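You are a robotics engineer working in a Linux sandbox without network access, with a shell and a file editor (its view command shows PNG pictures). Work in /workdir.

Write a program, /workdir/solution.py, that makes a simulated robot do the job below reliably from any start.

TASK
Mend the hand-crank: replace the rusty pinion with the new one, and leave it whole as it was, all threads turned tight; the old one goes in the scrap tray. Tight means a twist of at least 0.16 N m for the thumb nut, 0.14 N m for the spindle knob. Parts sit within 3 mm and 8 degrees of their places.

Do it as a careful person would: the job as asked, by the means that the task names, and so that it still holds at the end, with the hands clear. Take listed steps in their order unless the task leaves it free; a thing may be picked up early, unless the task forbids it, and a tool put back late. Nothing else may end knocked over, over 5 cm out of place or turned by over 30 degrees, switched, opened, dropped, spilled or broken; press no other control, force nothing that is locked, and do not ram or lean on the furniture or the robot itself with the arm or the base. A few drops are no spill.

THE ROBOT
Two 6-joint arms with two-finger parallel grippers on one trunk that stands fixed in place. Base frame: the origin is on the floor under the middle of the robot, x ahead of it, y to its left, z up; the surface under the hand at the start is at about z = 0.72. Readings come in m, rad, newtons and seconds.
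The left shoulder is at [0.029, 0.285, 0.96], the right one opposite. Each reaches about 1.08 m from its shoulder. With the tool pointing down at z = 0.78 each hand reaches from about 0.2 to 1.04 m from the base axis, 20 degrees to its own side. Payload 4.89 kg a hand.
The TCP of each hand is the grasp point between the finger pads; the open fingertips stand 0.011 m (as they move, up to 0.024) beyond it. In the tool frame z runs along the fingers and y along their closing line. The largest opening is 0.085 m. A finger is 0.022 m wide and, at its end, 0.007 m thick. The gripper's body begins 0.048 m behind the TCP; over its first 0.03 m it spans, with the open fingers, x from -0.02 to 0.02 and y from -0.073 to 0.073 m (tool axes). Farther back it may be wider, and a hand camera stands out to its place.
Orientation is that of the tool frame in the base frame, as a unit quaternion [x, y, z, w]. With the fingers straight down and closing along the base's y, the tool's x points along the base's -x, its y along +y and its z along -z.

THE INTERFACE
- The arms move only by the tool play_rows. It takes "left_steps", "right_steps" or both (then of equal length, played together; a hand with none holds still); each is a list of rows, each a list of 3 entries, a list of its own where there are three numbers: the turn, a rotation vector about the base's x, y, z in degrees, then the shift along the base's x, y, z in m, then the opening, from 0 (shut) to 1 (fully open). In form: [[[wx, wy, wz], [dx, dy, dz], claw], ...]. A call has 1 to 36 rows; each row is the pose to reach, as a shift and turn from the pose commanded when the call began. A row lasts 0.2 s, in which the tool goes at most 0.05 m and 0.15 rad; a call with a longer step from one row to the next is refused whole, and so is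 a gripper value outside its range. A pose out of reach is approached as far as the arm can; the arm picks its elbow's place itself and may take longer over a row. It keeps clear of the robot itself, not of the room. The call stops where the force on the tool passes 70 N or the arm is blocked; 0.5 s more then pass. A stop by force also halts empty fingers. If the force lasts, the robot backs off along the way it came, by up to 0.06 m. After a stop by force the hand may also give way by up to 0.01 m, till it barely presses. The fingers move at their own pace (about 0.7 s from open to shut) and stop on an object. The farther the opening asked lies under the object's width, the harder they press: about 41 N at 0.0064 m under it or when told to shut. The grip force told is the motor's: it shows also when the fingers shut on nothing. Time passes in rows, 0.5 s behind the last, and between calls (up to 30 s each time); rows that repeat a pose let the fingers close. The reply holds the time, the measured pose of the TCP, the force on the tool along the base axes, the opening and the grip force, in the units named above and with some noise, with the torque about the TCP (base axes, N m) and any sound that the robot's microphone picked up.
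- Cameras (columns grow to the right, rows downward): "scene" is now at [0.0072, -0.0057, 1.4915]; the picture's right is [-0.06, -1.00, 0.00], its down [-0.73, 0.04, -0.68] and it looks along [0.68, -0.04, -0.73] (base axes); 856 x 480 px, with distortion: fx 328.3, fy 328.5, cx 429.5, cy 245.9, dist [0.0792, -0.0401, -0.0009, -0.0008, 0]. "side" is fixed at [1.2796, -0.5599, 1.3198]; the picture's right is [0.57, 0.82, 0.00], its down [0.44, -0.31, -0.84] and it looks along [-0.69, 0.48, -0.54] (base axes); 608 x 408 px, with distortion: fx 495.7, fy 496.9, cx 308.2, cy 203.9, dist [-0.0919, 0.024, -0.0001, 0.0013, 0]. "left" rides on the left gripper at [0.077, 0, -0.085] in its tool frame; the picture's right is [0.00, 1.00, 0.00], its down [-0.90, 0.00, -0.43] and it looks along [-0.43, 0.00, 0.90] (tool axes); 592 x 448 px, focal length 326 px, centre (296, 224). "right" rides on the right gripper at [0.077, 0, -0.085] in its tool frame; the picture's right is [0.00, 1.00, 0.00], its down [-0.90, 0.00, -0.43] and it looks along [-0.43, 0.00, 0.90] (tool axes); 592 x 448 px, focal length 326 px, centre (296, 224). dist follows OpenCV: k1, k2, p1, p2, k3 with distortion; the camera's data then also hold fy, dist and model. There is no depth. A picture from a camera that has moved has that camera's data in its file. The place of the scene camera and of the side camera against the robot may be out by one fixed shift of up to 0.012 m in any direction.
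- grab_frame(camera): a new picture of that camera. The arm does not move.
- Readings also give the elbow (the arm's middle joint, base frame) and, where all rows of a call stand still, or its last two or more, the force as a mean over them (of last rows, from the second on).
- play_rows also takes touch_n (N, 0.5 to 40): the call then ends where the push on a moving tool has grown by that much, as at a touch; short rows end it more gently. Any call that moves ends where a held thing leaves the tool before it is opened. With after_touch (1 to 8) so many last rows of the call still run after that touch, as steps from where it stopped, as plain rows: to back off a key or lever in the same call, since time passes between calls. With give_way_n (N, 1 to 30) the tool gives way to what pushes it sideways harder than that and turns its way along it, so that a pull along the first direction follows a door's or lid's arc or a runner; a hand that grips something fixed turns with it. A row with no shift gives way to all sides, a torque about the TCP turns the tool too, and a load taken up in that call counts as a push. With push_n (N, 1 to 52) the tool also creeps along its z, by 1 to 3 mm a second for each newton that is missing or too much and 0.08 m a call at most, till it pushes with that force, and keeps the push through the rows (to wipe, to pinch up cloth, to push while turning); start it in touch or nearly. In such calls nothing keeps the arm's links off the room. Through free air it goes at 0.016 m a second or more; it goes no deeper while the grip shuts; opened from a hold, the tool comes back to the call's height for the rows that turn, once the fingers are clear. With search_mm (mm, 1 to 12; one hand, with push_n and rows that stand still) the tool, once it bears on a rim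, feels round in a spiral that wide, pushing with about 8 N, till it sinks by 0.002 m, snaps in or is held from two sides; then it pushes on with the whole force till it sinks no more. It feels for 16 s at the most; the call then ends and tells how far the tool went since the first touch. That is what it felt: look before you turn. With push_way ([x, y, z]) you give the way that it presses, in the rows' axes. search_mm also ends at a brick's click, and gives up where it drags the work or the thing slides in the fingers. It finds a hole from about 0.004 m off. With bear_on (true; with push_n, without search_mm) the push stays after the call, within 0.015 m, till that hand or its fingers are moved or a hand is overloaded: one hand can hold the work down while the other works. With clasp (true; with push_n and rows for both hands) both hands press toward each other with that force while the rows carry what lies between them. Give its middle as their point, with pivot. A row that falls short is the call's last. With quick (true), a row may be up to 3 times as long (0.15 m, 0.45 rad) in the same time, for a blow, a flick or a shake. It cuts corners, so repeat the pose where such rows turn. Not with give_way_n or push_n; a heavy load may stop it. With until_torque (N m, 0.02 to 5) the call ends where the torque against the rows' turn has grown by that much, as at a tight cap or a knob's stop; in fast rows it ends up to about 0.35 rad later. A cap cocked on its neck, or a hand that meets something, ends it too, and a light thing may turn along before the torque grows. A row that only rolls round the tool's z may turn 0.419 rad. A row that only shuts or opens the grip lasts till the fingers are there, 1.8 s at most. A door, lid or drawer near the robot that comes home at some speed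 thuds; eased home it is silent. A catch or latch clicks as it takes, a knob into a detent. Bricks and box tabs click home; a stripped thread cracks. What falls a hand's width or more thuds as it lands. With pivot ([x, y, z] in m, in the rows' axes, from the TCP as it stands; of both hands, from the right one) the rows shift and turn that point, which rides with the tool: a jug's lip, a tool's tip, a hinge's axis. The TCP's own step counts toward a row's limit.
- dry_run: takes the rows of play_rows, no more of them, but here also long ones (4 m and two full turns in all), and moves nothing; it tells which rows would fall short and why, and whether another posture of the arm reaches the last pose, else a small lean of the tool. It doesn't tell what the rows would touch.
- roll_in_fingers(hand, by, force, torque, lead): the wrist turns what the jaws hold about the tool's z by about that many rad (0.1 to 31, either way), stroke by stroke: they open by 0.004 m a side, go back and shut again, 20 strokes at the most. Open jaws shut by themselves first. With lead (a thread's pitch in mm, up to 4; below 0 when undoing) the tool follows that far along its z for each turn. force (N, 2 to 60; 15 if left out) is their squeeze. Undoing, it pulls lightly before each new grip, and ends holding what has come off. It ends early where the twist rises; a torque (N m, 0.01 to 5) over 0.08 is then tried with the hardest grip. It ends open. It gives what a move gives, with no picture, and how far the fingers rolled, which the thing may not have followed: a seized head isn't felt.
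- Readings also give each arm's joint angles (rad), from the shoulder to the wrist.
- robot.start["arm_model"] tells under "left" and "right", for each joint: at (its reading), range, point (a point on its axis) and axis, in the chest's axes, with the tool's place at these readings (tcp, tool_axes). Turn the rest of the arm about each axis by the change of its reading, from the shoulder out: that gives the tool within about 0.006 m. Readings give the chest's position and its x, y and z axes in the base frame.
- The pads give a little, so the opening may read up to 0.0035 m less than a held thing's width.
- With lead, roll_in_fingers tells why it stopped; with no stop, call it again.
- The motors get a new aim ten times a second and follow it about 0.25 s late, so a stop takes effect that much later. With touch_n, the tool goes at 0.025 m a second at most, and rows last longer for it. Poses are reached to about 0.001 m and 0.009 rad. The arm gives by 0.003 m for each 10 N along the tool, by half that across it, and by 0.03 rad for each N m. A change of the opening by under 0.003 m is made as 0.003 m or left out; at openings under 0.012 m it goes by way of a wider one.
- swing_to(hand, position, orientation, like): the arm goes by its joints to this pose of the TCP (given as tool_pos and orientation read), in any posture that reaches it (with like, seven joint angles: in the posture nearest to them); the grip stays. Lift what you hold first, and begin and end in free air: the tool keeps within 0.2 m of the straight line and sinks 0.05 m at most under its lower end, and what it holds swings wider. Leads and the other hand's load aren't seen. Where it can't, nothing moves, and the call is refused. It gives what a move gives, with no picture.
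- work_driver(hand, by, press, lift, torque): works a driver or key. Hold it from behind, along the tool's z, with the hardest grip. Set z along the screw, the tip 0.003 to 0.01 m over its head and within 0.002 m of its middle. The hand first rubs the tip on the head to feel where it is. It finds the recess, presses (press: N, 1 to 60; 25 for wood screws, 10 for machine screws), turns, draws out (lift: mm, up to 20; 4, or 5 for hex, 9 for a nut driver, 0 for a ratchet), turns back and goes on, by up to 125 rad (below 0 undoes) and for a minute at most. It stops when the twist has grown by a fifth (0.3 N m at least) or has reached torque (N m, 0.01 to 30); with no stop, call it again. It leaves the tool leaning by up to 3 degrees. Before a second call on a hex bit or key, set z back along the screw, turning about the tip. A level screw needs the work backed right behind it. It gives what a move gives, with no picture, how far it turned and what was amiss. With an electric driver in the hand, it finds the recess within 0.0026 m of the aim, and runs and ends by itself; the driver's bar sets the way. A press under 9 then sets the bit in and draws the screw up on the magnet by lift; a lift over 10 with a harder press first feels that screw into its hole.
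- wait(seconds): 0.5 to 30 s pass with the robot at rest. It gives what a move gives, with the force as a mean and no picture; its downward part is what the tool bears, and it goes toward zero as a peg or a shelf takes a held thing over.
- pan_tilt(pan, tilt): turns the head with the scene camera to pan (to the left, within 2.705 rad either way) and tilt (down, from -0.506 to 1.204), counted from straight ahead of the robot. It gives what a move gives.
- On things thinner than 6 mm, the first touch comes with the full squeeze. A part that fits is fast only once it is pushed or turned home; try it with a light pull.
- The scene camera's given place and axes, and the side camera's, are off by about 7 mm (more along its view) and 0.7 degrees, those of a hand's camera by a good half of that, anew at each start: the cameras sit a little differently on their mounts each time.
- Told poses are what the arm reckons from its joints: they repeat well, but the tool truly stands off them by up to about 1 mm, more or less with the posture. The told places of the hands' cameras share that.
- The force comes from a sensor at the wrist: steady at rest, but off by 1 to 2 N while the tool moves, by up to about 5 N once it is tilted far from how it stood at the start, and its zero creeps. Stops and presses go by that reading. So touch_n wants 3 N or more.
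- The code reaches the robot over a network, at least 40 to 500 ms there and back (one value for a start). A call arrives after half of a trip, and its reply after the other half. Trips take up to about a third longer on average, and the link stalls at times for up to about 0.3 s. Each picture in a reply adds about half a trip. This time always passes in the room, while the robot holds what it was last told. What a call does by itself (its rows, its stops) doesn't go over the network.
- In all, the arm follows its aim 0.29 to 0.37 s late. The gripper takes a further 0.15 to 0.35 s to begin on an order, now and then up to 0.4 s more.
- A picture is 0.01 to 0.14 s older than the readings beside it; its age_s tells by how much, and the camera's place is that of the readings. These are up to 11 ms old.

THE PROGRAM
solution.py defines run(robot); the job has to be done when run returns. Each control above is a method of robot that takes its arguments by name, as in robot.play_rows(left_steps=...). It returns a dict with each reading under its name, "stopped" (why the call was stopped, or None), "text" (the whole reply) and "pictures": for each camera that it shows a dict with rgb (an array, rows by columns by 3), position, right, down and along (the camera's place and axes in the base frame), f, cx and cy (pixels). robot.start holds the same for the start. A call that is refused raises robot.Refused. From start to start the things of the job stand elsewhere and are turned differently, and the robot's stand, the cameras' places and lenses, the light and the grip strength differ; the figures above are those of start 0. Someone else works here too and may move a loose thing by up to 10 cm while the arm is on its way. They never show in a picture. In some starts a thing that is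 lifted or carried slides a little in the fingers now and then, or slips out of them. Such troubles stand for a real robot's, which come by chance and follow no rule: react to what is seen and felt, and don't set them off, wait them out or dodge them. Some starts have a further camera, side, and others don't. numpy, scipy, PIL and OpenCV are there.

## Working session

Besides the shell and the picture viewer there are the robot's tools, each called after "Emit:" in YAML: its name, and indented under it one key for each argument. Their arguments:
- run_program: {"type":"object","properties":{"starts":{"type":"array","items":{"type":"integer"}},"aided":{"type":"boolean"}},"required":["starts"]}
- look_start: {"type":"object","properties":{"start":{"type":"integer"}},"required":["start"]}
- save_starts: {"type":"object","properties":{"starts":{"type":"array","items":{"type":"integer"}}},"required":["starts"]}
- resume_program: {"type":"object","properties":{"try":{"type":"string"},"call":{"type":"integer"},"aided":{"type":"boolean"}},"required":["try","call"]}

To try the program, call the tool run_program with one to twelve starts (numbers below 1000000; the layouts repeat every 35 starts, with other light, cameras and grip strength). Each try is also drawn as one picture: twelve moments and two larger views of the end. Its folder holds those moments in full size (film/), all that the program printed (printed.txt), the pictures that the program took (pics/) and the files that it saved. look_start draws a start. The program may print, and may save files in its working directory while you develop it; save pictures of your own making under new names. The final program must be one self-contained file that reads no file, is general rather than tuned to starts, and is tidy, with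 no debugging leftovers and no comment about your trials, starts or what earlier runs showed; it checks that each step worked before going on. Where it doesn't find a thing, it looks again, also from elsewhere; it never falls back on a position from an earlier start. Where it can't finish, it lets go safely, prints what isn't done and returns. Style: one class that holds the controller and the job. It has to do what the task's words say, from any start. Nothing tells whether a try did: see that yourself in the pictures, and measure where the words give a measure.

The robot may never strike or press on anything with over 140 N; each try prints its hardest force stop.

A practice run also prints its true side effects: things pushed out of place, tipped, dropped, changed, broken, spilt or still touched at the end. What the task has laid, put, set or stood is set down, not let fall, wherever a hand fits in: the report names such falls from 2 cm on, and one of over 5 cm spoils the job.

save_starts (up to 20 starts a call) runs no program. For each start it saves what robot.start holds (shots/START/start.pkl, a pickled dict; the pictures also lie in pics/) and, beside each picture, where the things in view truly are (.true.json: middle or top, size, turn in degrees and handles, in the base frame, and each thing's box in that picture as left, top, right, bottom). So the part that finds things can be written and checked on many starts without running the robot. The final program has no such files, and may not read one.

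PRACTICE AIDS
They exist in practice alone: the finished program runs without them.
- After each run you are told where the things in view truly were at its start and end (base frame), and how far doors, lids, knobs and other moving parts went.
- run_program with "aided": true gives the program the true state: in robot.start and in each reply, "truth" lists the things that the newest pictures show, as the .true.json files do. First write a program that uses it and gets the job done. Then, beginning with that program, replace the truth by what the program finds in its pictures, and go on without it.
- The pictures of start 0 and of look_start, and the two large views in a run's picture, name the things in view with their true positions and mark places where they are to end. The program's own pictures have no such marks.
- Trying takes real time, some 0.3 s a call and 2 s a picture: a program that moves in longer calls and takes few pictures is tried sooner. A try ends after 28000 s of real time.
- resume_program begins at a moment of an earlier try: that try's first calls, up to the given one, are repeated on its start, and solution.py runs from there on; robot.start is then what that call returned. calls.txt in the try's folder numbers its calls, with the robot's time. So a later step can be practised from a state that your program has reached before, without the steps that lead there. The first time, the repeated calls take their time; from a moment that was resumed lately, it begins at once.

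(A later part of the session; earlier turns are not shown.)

```bash
cd /workdir && ls && wc -l src/*.py
```

```text
__pycache__
build.sh
data
dev
dump.py
keep.sh
last.sh
m0.png
m1.png
m2.png
m3.png
mont.py
pics
runs
shots
sl.sh
solution.py
src
src_r20
start0
truth.py
  155 src/a_geom.py
  199 src/a_see.py
   69 src/b_parts.py
   61 src/b_shapes.py
  219 src/c_move.py
  287 src/d_look.py
  413 src/e_job.py
 1403 total
```

```bash
cd /workdir && cat src/a_geom.py src/a_see.py
```

```text
"""Mend the hand-crank: take it apart, swap the rusty pinion for the new one, build it up again."""
from itertools import product
from types import SimpleNamespace

import cv2
import numpy as np
from numpy.linalg import inv, norm
from scipy import ndimage
from scipy.optimize import least_squares
from scipy.spatial import ConvexHull, KDTree
from scipy.spatial.transform import Rotation

MM = 0.001
UP = np.array([0.0, 0.0, 1.0])


# ---- Poses: 4 x 4 matrices, lengths in metres, angles in degrees ----

def shift(x=0.0, y=0.0, z=0.0):
    pose = np.eye(4)
    pose[:3, 3] = x, y, z
    return pose


def turn(x=0.0, y=0.0, z=0.0):
    pose = np.eye(4)
    pose[:3, :3] = cv2.Rodrigues(np.radians([x, y, z]))[0]
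    return pose


def apply(pose, points):
    return np.asarray(points) @ pose[:3, :3].T + pose[:3, 3]


def turn_of(pose):
    return Rotation.from_matrix(pose[:3, :3]).as_rotvec(degrees=True)


def yaw_of(pose):
    return np.degrees(np.arctan2(pose[1, 0] - pose[0, 1], pose[0, 0] + pose[1, 1]))


def tilt_of(pose):
    return np.degrees(np.arccos(np.clip(pose[2, 2], -1, 1)))


def wrap(angle, period=360):
    return (angle + period / 2) % period - period / 2


def lean(towards, angle):
    """The turn that tips the vertical by angle towards a heading."""
    return turn(z=towards) @ turn(y=angle) @ turn(z=-towards)


def lattice(reach, step, heights=(0.0,)):
    """Offsets that fill a disc, at each of the heights."""
    line = np.arange(-round(reach / step), round(reach / step) + 1) * step
    points = np.stack(np.meshgrid(line, line, heights), -1).reshape(-1, 3)
    return points[norm(points[:, :2], axis=1) <= reach + step / 2]


# ---- Shapes: the edges a camera can see and the convex solids that hide them ----
# Outlines run anticlockwise and are given in mm. Each edge sample holds its place, its
# direction, the normal of its face and, on a curved wall, the normal of the next face.

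def circle(radius, x=0.0, y=0.0, corners=32):
    angles = np.arange(corners) * 2 * np.pi / corners
    return np.c_[np.cos(angles), np.sin(angles)] * radius + (x, y)


def box(x0, x1, y0, y1):
    return np.array([(x0, y0), (x1, y0), (x1, y1), (x0, y1)], float)


def hull(*outlines):
    points = np.vstack(outlines)
    return points[ConvexHull(points).vertices]


def around(outline, count):
    return [outline @ turn(z=360 * i / count)[:2, :2].T for i in range(count)]


def tooth(*profile):
    """A gear tooth along x from its (radius, half width) pairs."""
    flank = np.array(profile, float)
    return np.vstack([flank * (1, -1), flank[::-1]])


def rim(outline, z, facing=1, step=1.5):
    """The border of a flat face."""
    sides = np.roll(outline, -1, 0) - outline
    lengths = norm(sides, axis=1)
    ends = np.cumsum(lengths)
    count = round(ends[-1] / step)
    way = (np.arange(count) + 0.5) * ends[-1] / count
    side = np.searchsorted(ends, way)
    edges = np.zeros((count, 4, 3))
    edges[:, 1, :2] = sides[side] / lengths[side, None]
    edges[:, 0, :2] = (outline[side] + edges[:, 1, :2] * (way - ends[side] + lengths[side])[:, None]) * MM
    edges[:, 0, 2], edges[:, 2, 2] = z * MM, facing
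    return edges, []


def wall_normals(outline):
    sides = np.roll(outline, -1, 0) - outline
    return np.c_[sides[:, 1], -sides[:, 0], np.zeros(len(sides))] / norm(sides, axis=1)[:, None]


def solid(outline, low, high):
    """A convex prism that only hides what lies behind it, as planes with the inside below zero."""
    normals = wall_normals(outline)
    walls = np.c_[normals, -np.sum(normals[:, :2] * outline, 1) * MM]
    return np.zeros((0, 4, 3)), [np.vstack([walls, (0, 0, 1, -high * MM), (0, 0, -1, low * MM)])]


def wall(outline, low, high, step=1.5):
    """A convex prism of which only the contour of its wall shows."""
    normals = wall_normals(outline)
    edges = [[(*corner * MM, z * MM), UP, normals[i], normals[i - 1]]
             for i, corner in enumerate(outline) for z in np.arange(low + step, high - step / 2, step)]
    return np.reshape(edges, (-1, 4, 3)), solid(outline, low, high)[1]


def ribs(outline, low, high):
    """Upright edges at the corners of an outline, which show from every side."""
    return wall(outline, low, high)[0] * np.array([1, 1, 0, 0])[:, None], []


def prism(outline, low, high, step=1.5):
    return join(wall(outline, low, high, step), rim(outline, high, 1, step), rim(outline, low, -1, step))


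def join(*shapes):
    return np.concatenate([edges for edges, _ in shapes]), [planes for _, solids in shapes for planes in solids]


def moved(pose, shape):
    edges = shape[0] @ pose[:3, :3].T
    edges[:, 0] += pose[:3, 3]
    return edges, [planes @ inv(pose) for planes in shape[1]]


def hidden(points, eye, solids, margin):
    """Which points have one of the solids, grown by the margin, between them and the eye."""
    covered = np.zeros(len(points), bool)
    for planes in solids:
        outside = points @ planes[:, :3].T + planes[:, 3] - margin
        rate = (eye - points) @ planes[:, :3].T + 1e-12
        crossing = -outside / rate
        enters = np.where(rate < 0, crossing, 0).max(1, initial=0)
        covered |= enters < np.where(rate > 0, crossing, 1).min(1, initial=1)
    return covered


# ---- Matching shapes to pictures ----
# A play says how far a fit may move a pose along and about each of its own axes (mm, degrees).

FLAT = (5, 5, 0, 0, 0, 5)
FREE = (5, 5, 5, 15, 15, 10)


def make_view(shot, mount, screens):
    """A picture made ready for matching; screens are the solids that stand in front of the room."""
    rgb, focal, centre = shot['rgb'], shot['f'], np.array([shot['cx'], shot['cy']])
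    if 'dist' in shot:
        lens, ideal = (np.array([[focal, 0, centre[0]], [0, fy, centre[1]], [0, 0, 1]]) for fy in (shot['fy'], focal))
        rgb = cv2.undistort(rgb, lens, np.asarray(shot['dist']), None, ideal)
    camera = shift(*shot['position'])
    camera[:3, :3] = Rotation.from_matrix(np.c_[shot['right'], shot['down'], shot['along']]).as_matrix()
    lab = cv2.GaussianBlur(cv2.cvtColor(rgb.astype(np.float32) / 255, cv2.COLOR_RGB2Lab), (0, 0), 0.6)
    across, down = (cv2.Scharr(lab, -1, *axis) / 32 for axis in ((1, 0), (0, 1)))
    grain = np.dstack([(across ** 2 - down ** 2).sum(2), (2 * across * down).sum(2)])
    grain /= (across ** 2 + down ** 2).sum(2, keepdims=True) + 2
    return SimpleNamespace(rgb=rgb, lab=lab, grain=grain, focal=focal, centre=centre,
                           camera=camera @ mount, screens=screens)


def sample(image, pixels):
    pixels = np.atleast_3d(pixels.T).T.astype(np.float32)
    return cv2.remap(image, pixels[..., 0], pixels[..., 1], cv2.INTER_LINEAR)


def project(view, points):
    """Pixels of points in the base frame, and which of them the picture shows."""
    seen = apply(inv(view.camera), points)
    pixels = view.centre + view.focal * seen[:, :2] / np.maximum(seen[:, 2:], MM)
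    inside = (pixels > 3).all(1) & (pixels < np.array(view.lab.shape[1::-1]) - 4).all(1)
    return pixels, inside & ~hidden(points, view.camera[:3, 3], view.screens, 1.5 * MM)


def cast(view, pixels, height):
    """Where the rays through pixels meet a level plane."""
    rays = np.c_[(pixels - view.centre) / view.focal, np.ones(len(pixels))] @ view.camera[:3, :3].T
    return view.camera[:3, 3] + rays * (height - view.camera[2, 3]) / np.minimum(rays[:, 2:], -0.01)


def cast_all(view, height):
    rows, columns = view.lab.shape[:2]
    return cast(view, np.mgrid[:columns, :rows].T.reshape(-1, 2), height).reshape(rows, columns, 3)


def facing_edges(view, shape, pose, most=None):
    """The edges of a shape that it does not hide itself, in the base frame, with their weights.

    Edges seen end on count for less, as do those in the shade of upright walls."""
    edges, solids = shape
    eye = apply(inv(pose), view.camera[:3, 3])
    face, next_face = (np.einsum('ij,ij->i', edges[:, i], eye - edges[:, 0]) for i in (2, 3))
    edges = edges[face * next_face <= 0]
    edges = edges[::len(edges) // most + 1] if most else edges
    edges = edges[~hidden(edges[:, 0], eye, solids, -0.15 * MM)]
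    rays = edges[:, 0] - eye
    end_on = np.sum(rays * edges[:, 1], 1) / norm(rays, axis=1)
    shaded = (edges[:, 2] @ pose[2, :3] < -0.7) | (np.abs(edges[:, 1] @ pose[2, :3]) > 0.9)
    return apply(pose, edges[:, 0]), edges[:, 1] @ pose[:3, :3].T, np.where(shaded, 0.3, 1) * np.sqrt(1 - end_on ** 2)


def edge_pixels(view, points, directions):
    """Edge samples as the camera has them: place, pixel and the unit normal in the picture."""
    seen = apply(inv(view.camera), points)
    directions = directions @ view.camera[:3, :3]
    flat = seen[:, :2] / np.maximum(seen[:, 2:], MM)
    normals = (directions[:, :2] - flat * directions[:, 2:])[:, ::-1] * (-1, 1)
    return seen, view.centre + view.focal * flat, normals / (norm(normals, axis=1, keepdims=True) + 1e-9)


def grain_of(normals):
    """The grain that edges with these normals give a picture: opposite for edges that cross."""
    across, down = normals.T
    return np.c_[across ** 2 - down ** 2, 2 * across * down]


def telling(grain, weights):
    """A shape's weighted grain, less most of what a single straight edge would give too."""
    return weights[:, None] * (grain - 0.8 * weights @ grain / max(weights.sum(), 1))


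def match(views, shape, pose, share):
    """How well the views bear out a shape at a pose, of which this share must show: 0 by chance, 1 at best."""
    total = shown = whole = 0
    for view in views:
        points, directions, weights = facing_edges(view, shape, pose)
        _, pixels, normals = edge_pixels(view, points, directions)
        wanted = telling(grain_of(normals), weights * project(view, points)[1])
        whole += weights.sum()
        shown += np.sum(grain_of(normals) * wanted)
        total += np.sum(sample(view.grain, pixels)[0] * wanted)
    return total / max(shown, share * whole)


def scan(views, shape, poses, offsets, step):
    """Each pose at its best offset, the likeliest first."""
    middle = offsets.mean(0)
    scores = np.zeros((len(poses), len(offsets)))
    for view in views:
        blur = 0.4 * step * view.focal / norm(poses[0][:3, 3] + middle - view.camera[:3, 3])
        grain = cv2.GaussianBlur(view.grain, (0, 0), blur)
        moves = np.float32((offsets - middle) @ view.camera[:3, :3]).T[:, :, None]
        for pose, score in zip(poses, scores):
            points, directions, weights = facing_edges(view, shape, shift(*middle) @ pose, 200)
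            seen, _, normals = edge_pixels(view, points, directions)
            x, y, depth = moves + np.float32(seen).T[:, None]
            scale = float(view.focal) / np.maximum(depth, MM)
            found = cv2.remap(grain, x * scale + float(view.centre[0]), y * scale + float(view.centre[1]),
                              cv2.INTER_LINEAR)
            wanted = telling(grain_of(normals), weights)
            score += found.reshape(len(offsets), -1) @ np.float32(wanted).ravel() / np.sum(grain_of(normals) * wanted)
    return [shift(*offsets[scores[i].argmax()]) @ poses[i] for i in np.argsort(-scores.max(1))]


def nearest_edges(view, pixels, normals, reach):
    """How far along each normal the picture has its edge (pixels), and how sure that edge is."""
    steps = np.arange(-reach - 1.5, reach + 1.6, 0.5)
    lines = pixels[:, None] + normals[:, None] * steps[:, None]
    aside = normals[:, None, ::-1] * (0.8, -0.8)
    colour = sum(sample(view.lab, lines + k * aside) for k in (-1, 0, 1)) / 3
    change = norm(colour[:, 4:] + colour[:, 3:-1] - colour[:, 1:-3] - colour[:, :-4], axis=2) / 3
    steps, around_peak = steps[3:-3], np.stack([change[:, :-2], change[:, 1:-1], change[:, 2:]])
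    before, peak, after = around_peak
    appeal = ((peak >= before) & (peak > after)) * peak / (peak + 6) * np.exp(-(steps / reach) ** 2)
    best = appeal.argmax(1)
    before, peak, after = around_peak[:, np.arange(len(best)), best]
    fine = 0.25 * np.clip((after - before) / (2 * peak - before - after + 1e-6), -1, 1)
    return steps[best] + fine, (appeal.max(1) > 0) * peak ** 2 / (peak ** 2 + 9)


def fit(views, shape, pose, play, reaches=(4, 3, 3, 2, 2), camera_play=(0,) * 6):
    """Draw a shape onto the edges in the views; with camera_play the views' camera is moved too."""
    scale = np.r_[play, camera_play] * np.tile(np.repeat([MM, np.pi / 180], 3), 2)
    gone = np.zeros(12)
    for reach in reaches:
        stiffness, pull = np.eye(12), -gone
        for view in views:
            points, directions, weights = facing_edges(view, shape, pose)
            seen, pixels, normals = edge_pixels(view, points, directions)
            miss, sure = nearest_edges(view, pixels, normals, reach)
            weights = weights * project(view, points)[1] * sure / (1 + (miss / (0.45 * reach)) ** 2)
            depth = np.maximum(seen[:, 2:], MM)
            slope = view.focal / depth * np.c_[normals, -np.sum(normals * seen[:, :2] / depth, 1)]
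            own = slope @ view.camera[:3, :3].T @ pose[:3, :3]
            rows = np.c_[own, np.cross(apply(inv(pose), points), own), -slope, -np.cross(seen, slope)] * scale
            stiffness += rows.T @ (rows * weights[:, None])
            pull = pull + rows.T @ (weights * miss)
        change = np.linalg.solve(stiffness, pull)
        gone += change
        thing, camera = (shift(*part[:3]) @ turn(*np.degrees(part[3:])) for part in np.split(change * scale, 2))
        pose = pose @ thing
        for view in views:
            view.camera = view.camera @ camera
    return pose


def locate(views, shape, poses, offsets, step, play, share=0.3):
    """The best fit that can be had from any of the poses at any of the offsets, and its match."""
    nudge = np.degrees(step / 2 / norm(shape[0][:, 0, :2], axis=1).max()) * (play[5] > 0)
    found = []
    for pose in scan(views, shape, poses, offsets, step)[:6]:
        near = [pose @ turn(z=angle) for angle in {-nudge, 0, nudge}]
        pose = fit(views, shape, scan(views, shape, near, lattice(step, step / 4), step / 3)[0], play)
        found.append((pose, match(views, shape, pose, share)))
    return max(found, key=lambda entry: entry[1])


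def discover(views, shape, middle, turns, places, step):
    """As locate, for a shape that is free every way: with its middle near one of the places, in any of the turns."""
    points = shape[0][:, 0]
    nudges = np.vstack([np.zeros(3), np.eye(3), -np.eye(3)]) * np.degrees(1 / norm(points - middle, axis=1).max())
    found = []
    for pose in scan(views, shape, [lying @ shift(*-middle) for lying in turns], places, step)[:10]:
        for size in step * np.array([1, 0.7, 0.5, 0.35]):
            near = [pose @ shift(*middle) @ turn(*size * nudge) @ shift(*-middle) for nudge in nudges]
            pose = scan(views, shape, near, lattice(size, size / 2, np.linspace(-size, size, 5)), size)[0]
        pose = fit(views, shape, pose, FREE)
        found.append((pose, match(views, shape, pose, 0.3)))
    return max(found, key=lambda entry: entry[1])


def greenness(lab):
    return -lab[..., 1] / (lab[..., 0] + 16)


def blobs(mask):
    """The middles of a mask's patches that are thick enough to be a part, the most clear-cut first."""
    mask = cv2.morphologyEx(mask.astype(np.uint8), cv2.MORPH_CLOSE, np.ones((3, 3)))
    depth = cv2.GaussianBlur(cv2.distanceTransform(np.pad(mask[1:-1, 1:-1], 1), cv2.DIST_L2, 5), (0, 0), 1.5)
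    peaks = np.argwhere((depth > 3.8) & (depth == ndimage.maximum_filter(depth, 21)))[:, ::-1]
    found = []
    for x, y in peaks:
        ring = sample(depth, circle(1.5 * depth[y, x] + 6, x, y))[0] / depth[y, x]
        ridge = np.minimum(ring, np.roll(ring, len(ring) // 2)).max()
        found += [(ridge, x, y)] * int(ridge < 0.65)
    return np.reshape(sorted(found), (-1, 3))[:, 1:]
```

```bash
cd /workdir && cat src/b_shapes.py src/b_parts.py src/c_move.py
```

```text
def fingers(gap):
    """The two fingers in the hand's frame: origin at the TCP, z up the tool, closing along y."""
    inner, tip = gap / 2 / MM, -tip_length(gap) / MM
    finger = join(solid(box(-11, 11, inner, inner + 8), tip, tip + 38),
                  solid(box(-10, 10, inner, inner + 15), tip + 8, tip + 45),
                  solid(box(-19, 19, inner * 0.8, inner + 45), tip + 38, 70))
    return join(finger, moved(turn(z=180), finger))


def tip_length(gap):
    """How far the fingertips stand beyond the TCP."""
    return np.interp(gap, [0.028, 0.042, 0.060, 0.078, 0.085], [0.0240, 0.0222, 0.0189, 0.0136, 0.0108])


def fingertips(gap):
    return np.array([(x, y * (gap / 2 + 0.008), -tip_length(gap)) for x in (-0.011, 0.011) for y in (-1, 1)])


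def open_round(width):
    """The opening with which the fingers go round a part."""
    return min(width + 0.018, WIDE_OPEN)


def peg(radius, x, low, high):
    return join(solid(circle(radius, x), low, high), rim(circle(radius, x), high))


# ---- The things of the job: each frame lies in the thing's underside, on its bore if it has one ----

SPINDLE, PIN, STUD = -13, 35, 71
BOARD_SIZE = np.array([0.350, 0.145])
BOARD = join(rim(box(-350, 350, -145, 145), 0, step=10), rim(box(-342, 342, -137, 137), 0, step=10))
LEAFLET_SHEET = shift(z=-0.007) @ turn(x=60)
LEAFLET = moved(LEAFLET_SHEET, rim(box(-210, 210, 0, 306), 0, step=10))
TRAY = join(rim(box(-55, 55, -42.5, 42.5), 22, step=3), rim(box(-52, 52, -39.5, 39.5), 22, step=6),
            rim(box(-55, 55, -42.5, 42.5), 0, step=3), solid(box(-55, 55, -42.5, 42.5), 0, 4),
            *[solid(wall, 0, 22) for wall in around(box(52, 55, -42.5, 42.5), 2) + around(box(-55, 55, 39.5, 42.5), 2)])
BASE = prism(box(-92.7, 92.7, -59.7, 59.7), 0, 10, 2)
PLATE = join(BASE, rim(hull(circle(46, SPINDLE), circle(20, 36)), 15.2, step=3),
             peg(2.9, SPINDLE, 10, 84), peg(2.8, PIN, 10, 38.4),
             *[join(solid(circle(6, x), 10, 42), peg(2.1, x, 42, 55)) for x in (-STUD, STUD)])
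GEAR = join(rim(np.vstack(around(tooth((33, 1.9), (35.7, 1.6), (37.8, 0.8)), 36)), 10),
            solid(circle(35), 0, 10), peg(10, 0, 10, 41.5), peg(6.9, 0, 41.5, 58))
PINION_TEETH = around(tooth((8.4, 1.45), (11.6, 1.45), (13.8, 0.65)), 12)
PINION = join(prism(circle(8.2), 9, 23, 1), solid(circle(8.4), 0, 10), rim(circle(4.3), 22.7, step=1), rim(circle(4.3), 0, -1, 1),
              rim(np.vstack(PINION_TEETH), 10, step=1), rim(np.vstack(PINION_TEETH), 0, -1, 1),
              ribs(circle(13.8, corners=12), 0, 10), *[solid(outline, 0, 10) for outline in PINION_TEETH])
COVER = join(prism(hull(circle(43.5), circle(19, PIN - SPINDLE)), 0, 28.8, 3),
             *[rim(petal, 29, step=2) for petal in around(circle(np.array([5.5, 2.65]), 26.5), 14)],
             *[rim(circle(radius), 29, step=4) for radius in (10.5, 14.6, 16.3, 36.6, 38.4)],
             *[peg(9.5, x - SPINDLE, 25, 28) for x in (-STUD, STUD)],
             solid(box(-STUD - SPINDLE, STUD - SPINDLE, -7.5, 7.5), 25, 28.5))
ARM = join(prism(circle(15.1), 0, 7.6), prism(circle(13.1), 7, 16.2), rim(circle(7.7), 16.2), rim(circle(7.7), 0, -1),
           prism(hull(circle(8.8), circle(6.8, 0, 67)), 0.3, 6.9),
           wall(circle(6.5, 0, 66), 7, 20), wall(circle(8.5, 0, 66), 24, 42), rim(circle(8.5, 0, 66), 42, step=3))
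KNOB = join(prism(circle(13.3), 0, 9.8, 3), rim(circle(13.3), 0, -1, 0.7), rim(circle(4), 0, -1, 1),
            solid(circle(10.8), 9.8, 14.7), rim(circle(10.8), 14.7, step=1))
NUT = join(prism(circle(11.15), 3, 11.9, 1), rim(circle(3.6), 11.9, step=1),
           solid(circle(6.5), 0, 3), rim(circle(6.5), 0, -1, 1), rim(circle(3.6), 0, -1, 1))


def part(shape, seat, entry, grip, width, sides, **special):
    """What there is to know of a part.

    seat: its pose on the plate; entry: how far over the seat it meets its pin; snug: where the fit gets close;
    slack: by how much to turn it when it does not go in; grip: the hand's pose on it; aside: where the fingers
    come down before they slide round it; width: between the fingers; sides: the ways round to hold it;
    waist: middle and width of a round place to take it by when it has fallen over (mm);
    pitch: of its thread (mm); hue: its colour's angles in the Lab plane."""
    points = shape[0][:, 0]
    plain = dict(snug=entry, slack=0, aside=np.zeros(3), waist=None, pitch=0, hue=None)
    return SimpleNamespace(shape=shape, seat=seat, entry=entry, grip=grip, width=width, sides=sides, points=points,
                           middle=(points.min(0) + points.max(0)) / 2, keyed='slack' in special, **{**plain, **special})


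def pinion(hue):
    return part(PINION, shift(PIN * MM, 0, 0.016) @ turn(z=15), 0.023, shift(z=0.037) @ turn(z=22.5), 0.0165, 8,
                slack=9, waist=(0, 0, 5, 27), hue=hue)


def nut(x):
    return part(NUT, shift(x * MM, 0, 0.0448), 0.009, shift(z=0.026), 0.023, 8,
                waist=(0, 0, 7.5, 23), pitch=1.0, hue=BRASS)


def ways_to_lie(piece):
    """The turns a part can come to rest in: upright, upside down, on its side, and leaning on something."""
    yaws = range(0, 360, 12)
    spins = yaws if piece.sides == 1 else (0, 10, 20) if piece.keyed else (0,)
    return ([turn(z=spin) for spin in spins],
            [turn(y=180) @ turn(z=spin) for spin in spins],
            [turn(z=yaw) @ turn(y=tip) @ turn(z=spin) for yaw in yaws for tip in (90, 110)
             for spin in ((-7, 187) if piece.sides == 1 else spins)],
            [lean(towards, tip) @ turn(z=spin) for tip, apart in ((15, 60), (30, 30), (45, 20))
             for towards in range(0, 360, apart) for spin in spins])


BRASS, RUST = (62, 115), (20, 62)
PARTS = {
    'knob': part(KNOB, shift(SPINDLE * MM, 0, 0.0745), 0.0075, shift(z=0.026), 0.0285, 8,
                 waist=(0, 0, 5, 28), pitch=1.25),
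    'crank arm': part(ARM, shift(SPINDLE * MM, 0, 0.058), 0.026, shift(0, 0.033, 0.025) @ turn(z=90), 0.017, 1,
                      snug=0.017, slack=3, waist=(0, 66, 34, 17)),
    'rear nut': nut(-STUD),
    'front nut': nut(STUD),
    'cover': part(COVER, shift(SPINDLE * MM, 0, 0.016), 0.042, shift(0.0245, 0, 0.023), 0.082, 1,
                  snug=0.018, slack=1, aside=np.array([0.006, 0, 0])),
    'rusty pinion': pinion(RUST),
    'new pinion': pinion(BRASS),
}
SHAPES = {'plate': PLATE, 'gear': GEAR, 'tray': TRAY, **{name: PARTS[name].shape for name in PARTS}}
OVER_THE_PINION = ('knob', 'crank arm', 'rear nut', 'front nut', 'cover')
TIGHT, BREAK_LOOSE = 0.3, 0.5   # N m
SURE, CERTAIN = 0.38, 0.55      # matches that count as seen, and that end a search

# ---- The robot ----

OUTWARD = {'left': 1, 'right': -1}
ARM_LENGTH, WRIST, WRIST_BACK, WRIST_ASIDE = 0.817, 0.242, 0.100, 0.134
CAMERA = np.array([-0.077, 0.0, 0.085])
WIDE_OPEN = 0.085
PARK = np.array([0.45, 0.48, 1.12])
TABLE_HEIGHT, BOARD_HEIGHT = 0.72, 0.007
HOVER = 0.045
TURN_STEP = 0.5
FEELING_ROUND = ((0, 0, 0), (0, 0, 0), (1, 0, 0), (0, 1, 0), (-1, 0, 0), (0, -1, 0), (0, 0, 1), (0, 0, -1),
                 (1, 1, 0), (-1, 1, 0), (-1, -1, 0), (1, -1, 0), (0, 0, 2), (0, 0, -2))
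TRIES = 10


class CrankMender:
    """Sees the crank and its parts, moves one arm among them and does the repair.

    A step that goes wrong raises RuntimeError and is begun again from what can then be seen."""

    def __init__(self, robot):
        self.robot = robot
        self.state = robot.start
        self.side = 'right'
        chest = np.array(robot.start['chest position'])
        self.shoulder = {side: chest + robot.start['arm_model'][side]['point'][0] for side in OUTWARD}
        self.opening = {side: WIDE_OPEN for side in OUTWARD}
        self.mount = {}         # how each camera truly sits, against its told place
        self.board = shift(z=TABLE_HEIGHT + BOARD_HEIGHT)
        self.surroundings = np.zeros((0, 3))
        self.lookout = {}       # where the crank and the tray were last seen from
        self.before = None      # the board as it looked before the current step
        self.at = {}            # loose things, in the base frame
        self.mounted = {}       # parts on the crank, in the plate's frame
        self.lost = {}          # parts that have to be found again, and where they last were
        self.held = None
        self.in_hand = np.eye(4)
        self.held_width = 0.0
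        self.refuge = None      # a free spot for the part that the current step handles
        self.failed = []        # hand poses that did not work out

    # ---- What is known ----

    def reading(self, name):
        return self.state[f'{self.side}_{name}']

    @property
    def hand(self):
        """The working hand's pose, with z up the tool and the camera on the -x side."""
        pose = shift(*self.reading('tool_pos'))
        pose[:3, :3] = Rotation.from_quat(self.reading('orientation')).as_matrix()
        return pose @ turn(y=180)

    @property
    def felt(self):
        return self.board[2, 3]

    def pose_of(self, name):
        if name == self.held:
            return self.hand @ self.in_hand
        return self.at['plate'] @ self.mounted[name] if name in self.mounted else self.at[name]

    def forget(self, name):
        for places in (self.at, self.mounted, self.lost):
            places.pop(name, None)
        self.held = None if self.held == name else self.held

    def note(self, name, pose):
        """Count a part as lying at a pose: on the crank if that is on its pin, else loose."""
        self.forget(name)
        on_plate = inv(self.at['plate']) @ pose
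        off = inv(PARTS[name].seat) @ on_plate
        if norm(off[:2, 3]) < 0.004 and off[2, 3] > -0.004 and tilt_of(off) < 25:
            self.mounted[name] = on_plate
        else:
            self.at[name] = pose

    def lose(self, name, why):
        place = apply(self.pose_of(name), PARTS[name].middle)
        self.forget(name)
        self.lost[name] = place
        raise RuntimeError(f'the {name} {why}')

    def things(self, *without):
        """All known things that are not in the hand, as one shape in the base frame."""
        return join(moved(self.board, BOARD), *[moved(self.pose_of(name), SHAPES[name])
                                                for name in (*self.at, *self.mounted) if name not in without])

    def crank(self):
        return join(PLATE, *[moved(seat, SHAPES[name]) for name, seat in self.mounted.items()])

    def on_crank(self, name):
        """The shape of one piece of the crank, with the other pieces in its way."""
        others = self.things(name, *(set(self.at) - {'plate'}))
        return SHAPES[name][0], SHAPES[name][1] + moved(inv(self.pose_of(name)), others)[1]

    # ---- Choosing poses ----

    def posture(self, hand, side=None):
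        """The arm's heading, its wrist's roll, its spare reach and the middles of its outer links."""
        side = side or self.side
        wrist = apply(hand, WRIST * UP)
        way = wrist - self.shoulder[side]
        heading = np.arctan2(way[1], way[0]) + OUTWARD[side] * np.arcsin(WRIST_ASIDE / max(norm(way[:2]), 0.2))
        left = np.array([-np.sin(heading), np.cos(heading), 0])
        link = np.cross(left, hand[:3, 2])
        knuckle = wrist - WRIST_BACK * link / norm(link)
        cuff = knuckle + OUTWARD[side] * WRIST_ASIDE * left
        back = self.shoulder[side] - cuff
        links = [wrist, knuckle, (knuckle + cuff) / 2, cuff + OUTWARD[side] * 0.02 * left,
                 cuff + 0.1 * back, cuff + 0.2 * back]
        return SimpleNamespace(heading=np.degrees(heading), spare=ARM_LENGTH - norm(back), links=np.array(links),
                               roll=np.degrees(np.arctan2(-link @ hand[:3, 1], link @ hand[:3, 0])))

    def strain(self, hand, gap, obstacles):
        """0 for a pose that suits the arm, more as room or reach get short, infinite where they fail."""
        arm = self.posture(hand)
        spare = min(arm.spare, self.posture(shift(z=HOVER) @ hand).spare)
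        if spare < 0.006 or abs(arm.roll) > 165:
            return np.inf
        tip = -tip_length(gap)
        finger = np.array([(-0.006, 0.004, 0.005, 0.005), (0.006, 0.004, 0.005, 0.005), (0, 0.006, 0.022, 0.011),
                           (0, 0.012, 0.055, 0.020)]) + (0, gap / 2, tip, 0)
        balls = np.vstack([finger, finger * (1, -1, 1, 1), (0, 0, 0.088, 0.04), (0, 0, 0.16, 0.045), (*CAMERA, 0.03)])
        middles = np.vstack([apply(hand, balls[:, :3]), arm.links])
        radii = np.r_[balls[:, 3], [0.055] * len(arm.links)]
        over_table = np.where(radii > 0.015, middles[:, 2] - self.felt, 1)
        room = np.min(np.minimum(obstacles.query(middles)[0], over_table) - radii)
        if room < 0:
            return np.inf
        tried = sum(norm(hand[:3, 3] - other[:3, 3]) < 0.02 and norm(turn_of(hand @ inv(other))) < 20
                    for other in self.failed)
        return 0.3 * (arm.roll / 180) ** 2 + max(1 - spare / 0.025, 0) + max(1 - room / 0.012, 0) + tried

    def choose(self, options, gap, *without):
        """Of (cost, hand pose) options, the pose whose cost and strain add up to the least."""
        obstacles = KDTree(np.vstack([self.things(*without)[0][len(BOARD[0]):, 0], self.surroundings, -UP]))
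        least, best = np.inf, None
        for cost, hand in sorted(options, key=lambda option: option[0]):
            if cost >= least:
                break
            total = cost + self.strain(hand, gap, obstacles)
            if total < least:
                least, best = total, hand
        if best is None:
            raise RuntimeError('the hand has no room or reach there')
        return best

    # ---- Moving ----

    def call(self, control, **arguments):
        """Use a control and tell why it stopped, if it did."""
        self.state = getattr(self.robot, control)(**arguments)
        stopped = self.state['stopped'] or ''
        if self.held and ('left the tool' in stopped or self.reading('finger_gap') < 0.006):
            self.lose(self.held, 'has slipped out of the fingers')
        return stopped

    def play(self, rows, **options):
        claw = min(self.opening[self.side] / WIDE_OPEN, 1)
        steps = [[list(map(float, spin)), list(map(float, way)), float(claw)] for spin, way in rows]
        return self.call('play_rows', **{f'{self.side}_steps': steps}, **options)

    def set_gap(self, gap):
        self.opening[self.side] = gap
        self.play([(np.zeros(3), np.zeros(3))])

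    def glide(self, goal, step=0.045, rest=0, **options):
        """Move straight to a pose, by whole steps of the arm's, turning the wrist the way that stays in range."""
        while True:
            start = self.hand
            first, last = (self.posture(pose).heading for pose in (start, goal))
            swing = last + wrap(yaw_of(goal) - last) - first - wrap(yaw_of(start) - first)
            tip = np.round(turn_of(turn(z=-swing) @ goal @ inv(start)) / TURN_STEP) * TURN_STEP
            swing, way = round(swing / TURN_STEP) * TURN_STEP, np.round((goal - start)[:3, 3] / MM) * MM
            count = int(max(norm(way) / step, (abs(swing) + norm(tip)) / 8)) + 1
            shares = np.arange(1, count + 1) / count
            shares = shares[shares * abs(swing) < 160][:32]
            rows = [(turn_of(turn(z=share * swing) @ turn(*share * tip)), share * way) for share in shares]
            stopped = self.play(rows + rows[-1:] * rest, **options)
            if stopped and not options:
                raise RuntimeError(f'the arm was stopped: {stopped}')
            if stopped or shares[-1] == 1:
                return stopped

    def settle(self, goal):
        """Come to rest and take out what error is left."""
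        self.call('wait', seconds=0.5)
        self.glide(goal, 0.004, rest=2)

    def feel(self, goal, step=0.0012, beyond=0.0):
        """Go down to a pose until something is touched; tell how far above the pose that was."""
        short = np.inf
        for force in (4, 6, 7, 8):
            stopped = self.glide(shift(z=-beyond) @ goal, step, touch_n=force)
            before, short = short, self.hand[2, 3] - goal[2, 3]
            if not stopped or short < 0.0015 or before - short < MM:
                break
            self.glide(shift(z=0.003) @ self.hand)
        return short

    def droop(self):
        """How much lower than thought the held part may hang, going by how far the fingers have closed since."""
        return np.clip(4 * (self.held_width - self.reading('finger_gap') - MM), 0, 0.06) if self.held else 0.0

    def load(self):
        """The points of the fingertips and of the held part, in the hand's frame."""
        tips = fingertips(self.reading('finger_gap'))
        return np.vstack([tips, apply(self.in_hand, PARTS[self.held].points)]) if self.held else tips

    def travel(self, goal):
        """Rise clear of what lies on the way, cross over and come down to a pose in free air."""
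        start, load = self.hand, self.load()
        points = self.things()[0][:, 0]
        path = KDTree(np.linspace(start[:2, 3], goal[:2, 3], 40))
        below = points[path.query(points[:, :2])[0] < norm(load[:, :2], axis=1).max() + 0.025, 2]
        lowest = min((load @ pose[2, :3]).min() for pose in (start, goal))
        height = below.max(initial=self.felt + 0.018) + 0.012 - lowest
        above, across = (shift(z=max(height - pose[2, 3], 0)) @ pose for pose in (start, goal))
        for stage in (above, above, across, goal):
            stage = shift(z=self.droop()) @ stage
            if not np.allclose(start, stage):
                self.glide(stage, 0.015 if self.held else 0.045)
            start = stage

    def rise(self, height=HOVER):
        self.glide(shift(z=height) @ self.hand, 0.008)

    def park(self):
        """Take the arm up and out to its own side."""
        self.glide(shift(z=max(PARK[2] - self.hand[2, 3], 0)) @ self.hand)
        self.glide(shift(*PARK * (1, OUTWARD[self.side], 1)))
```

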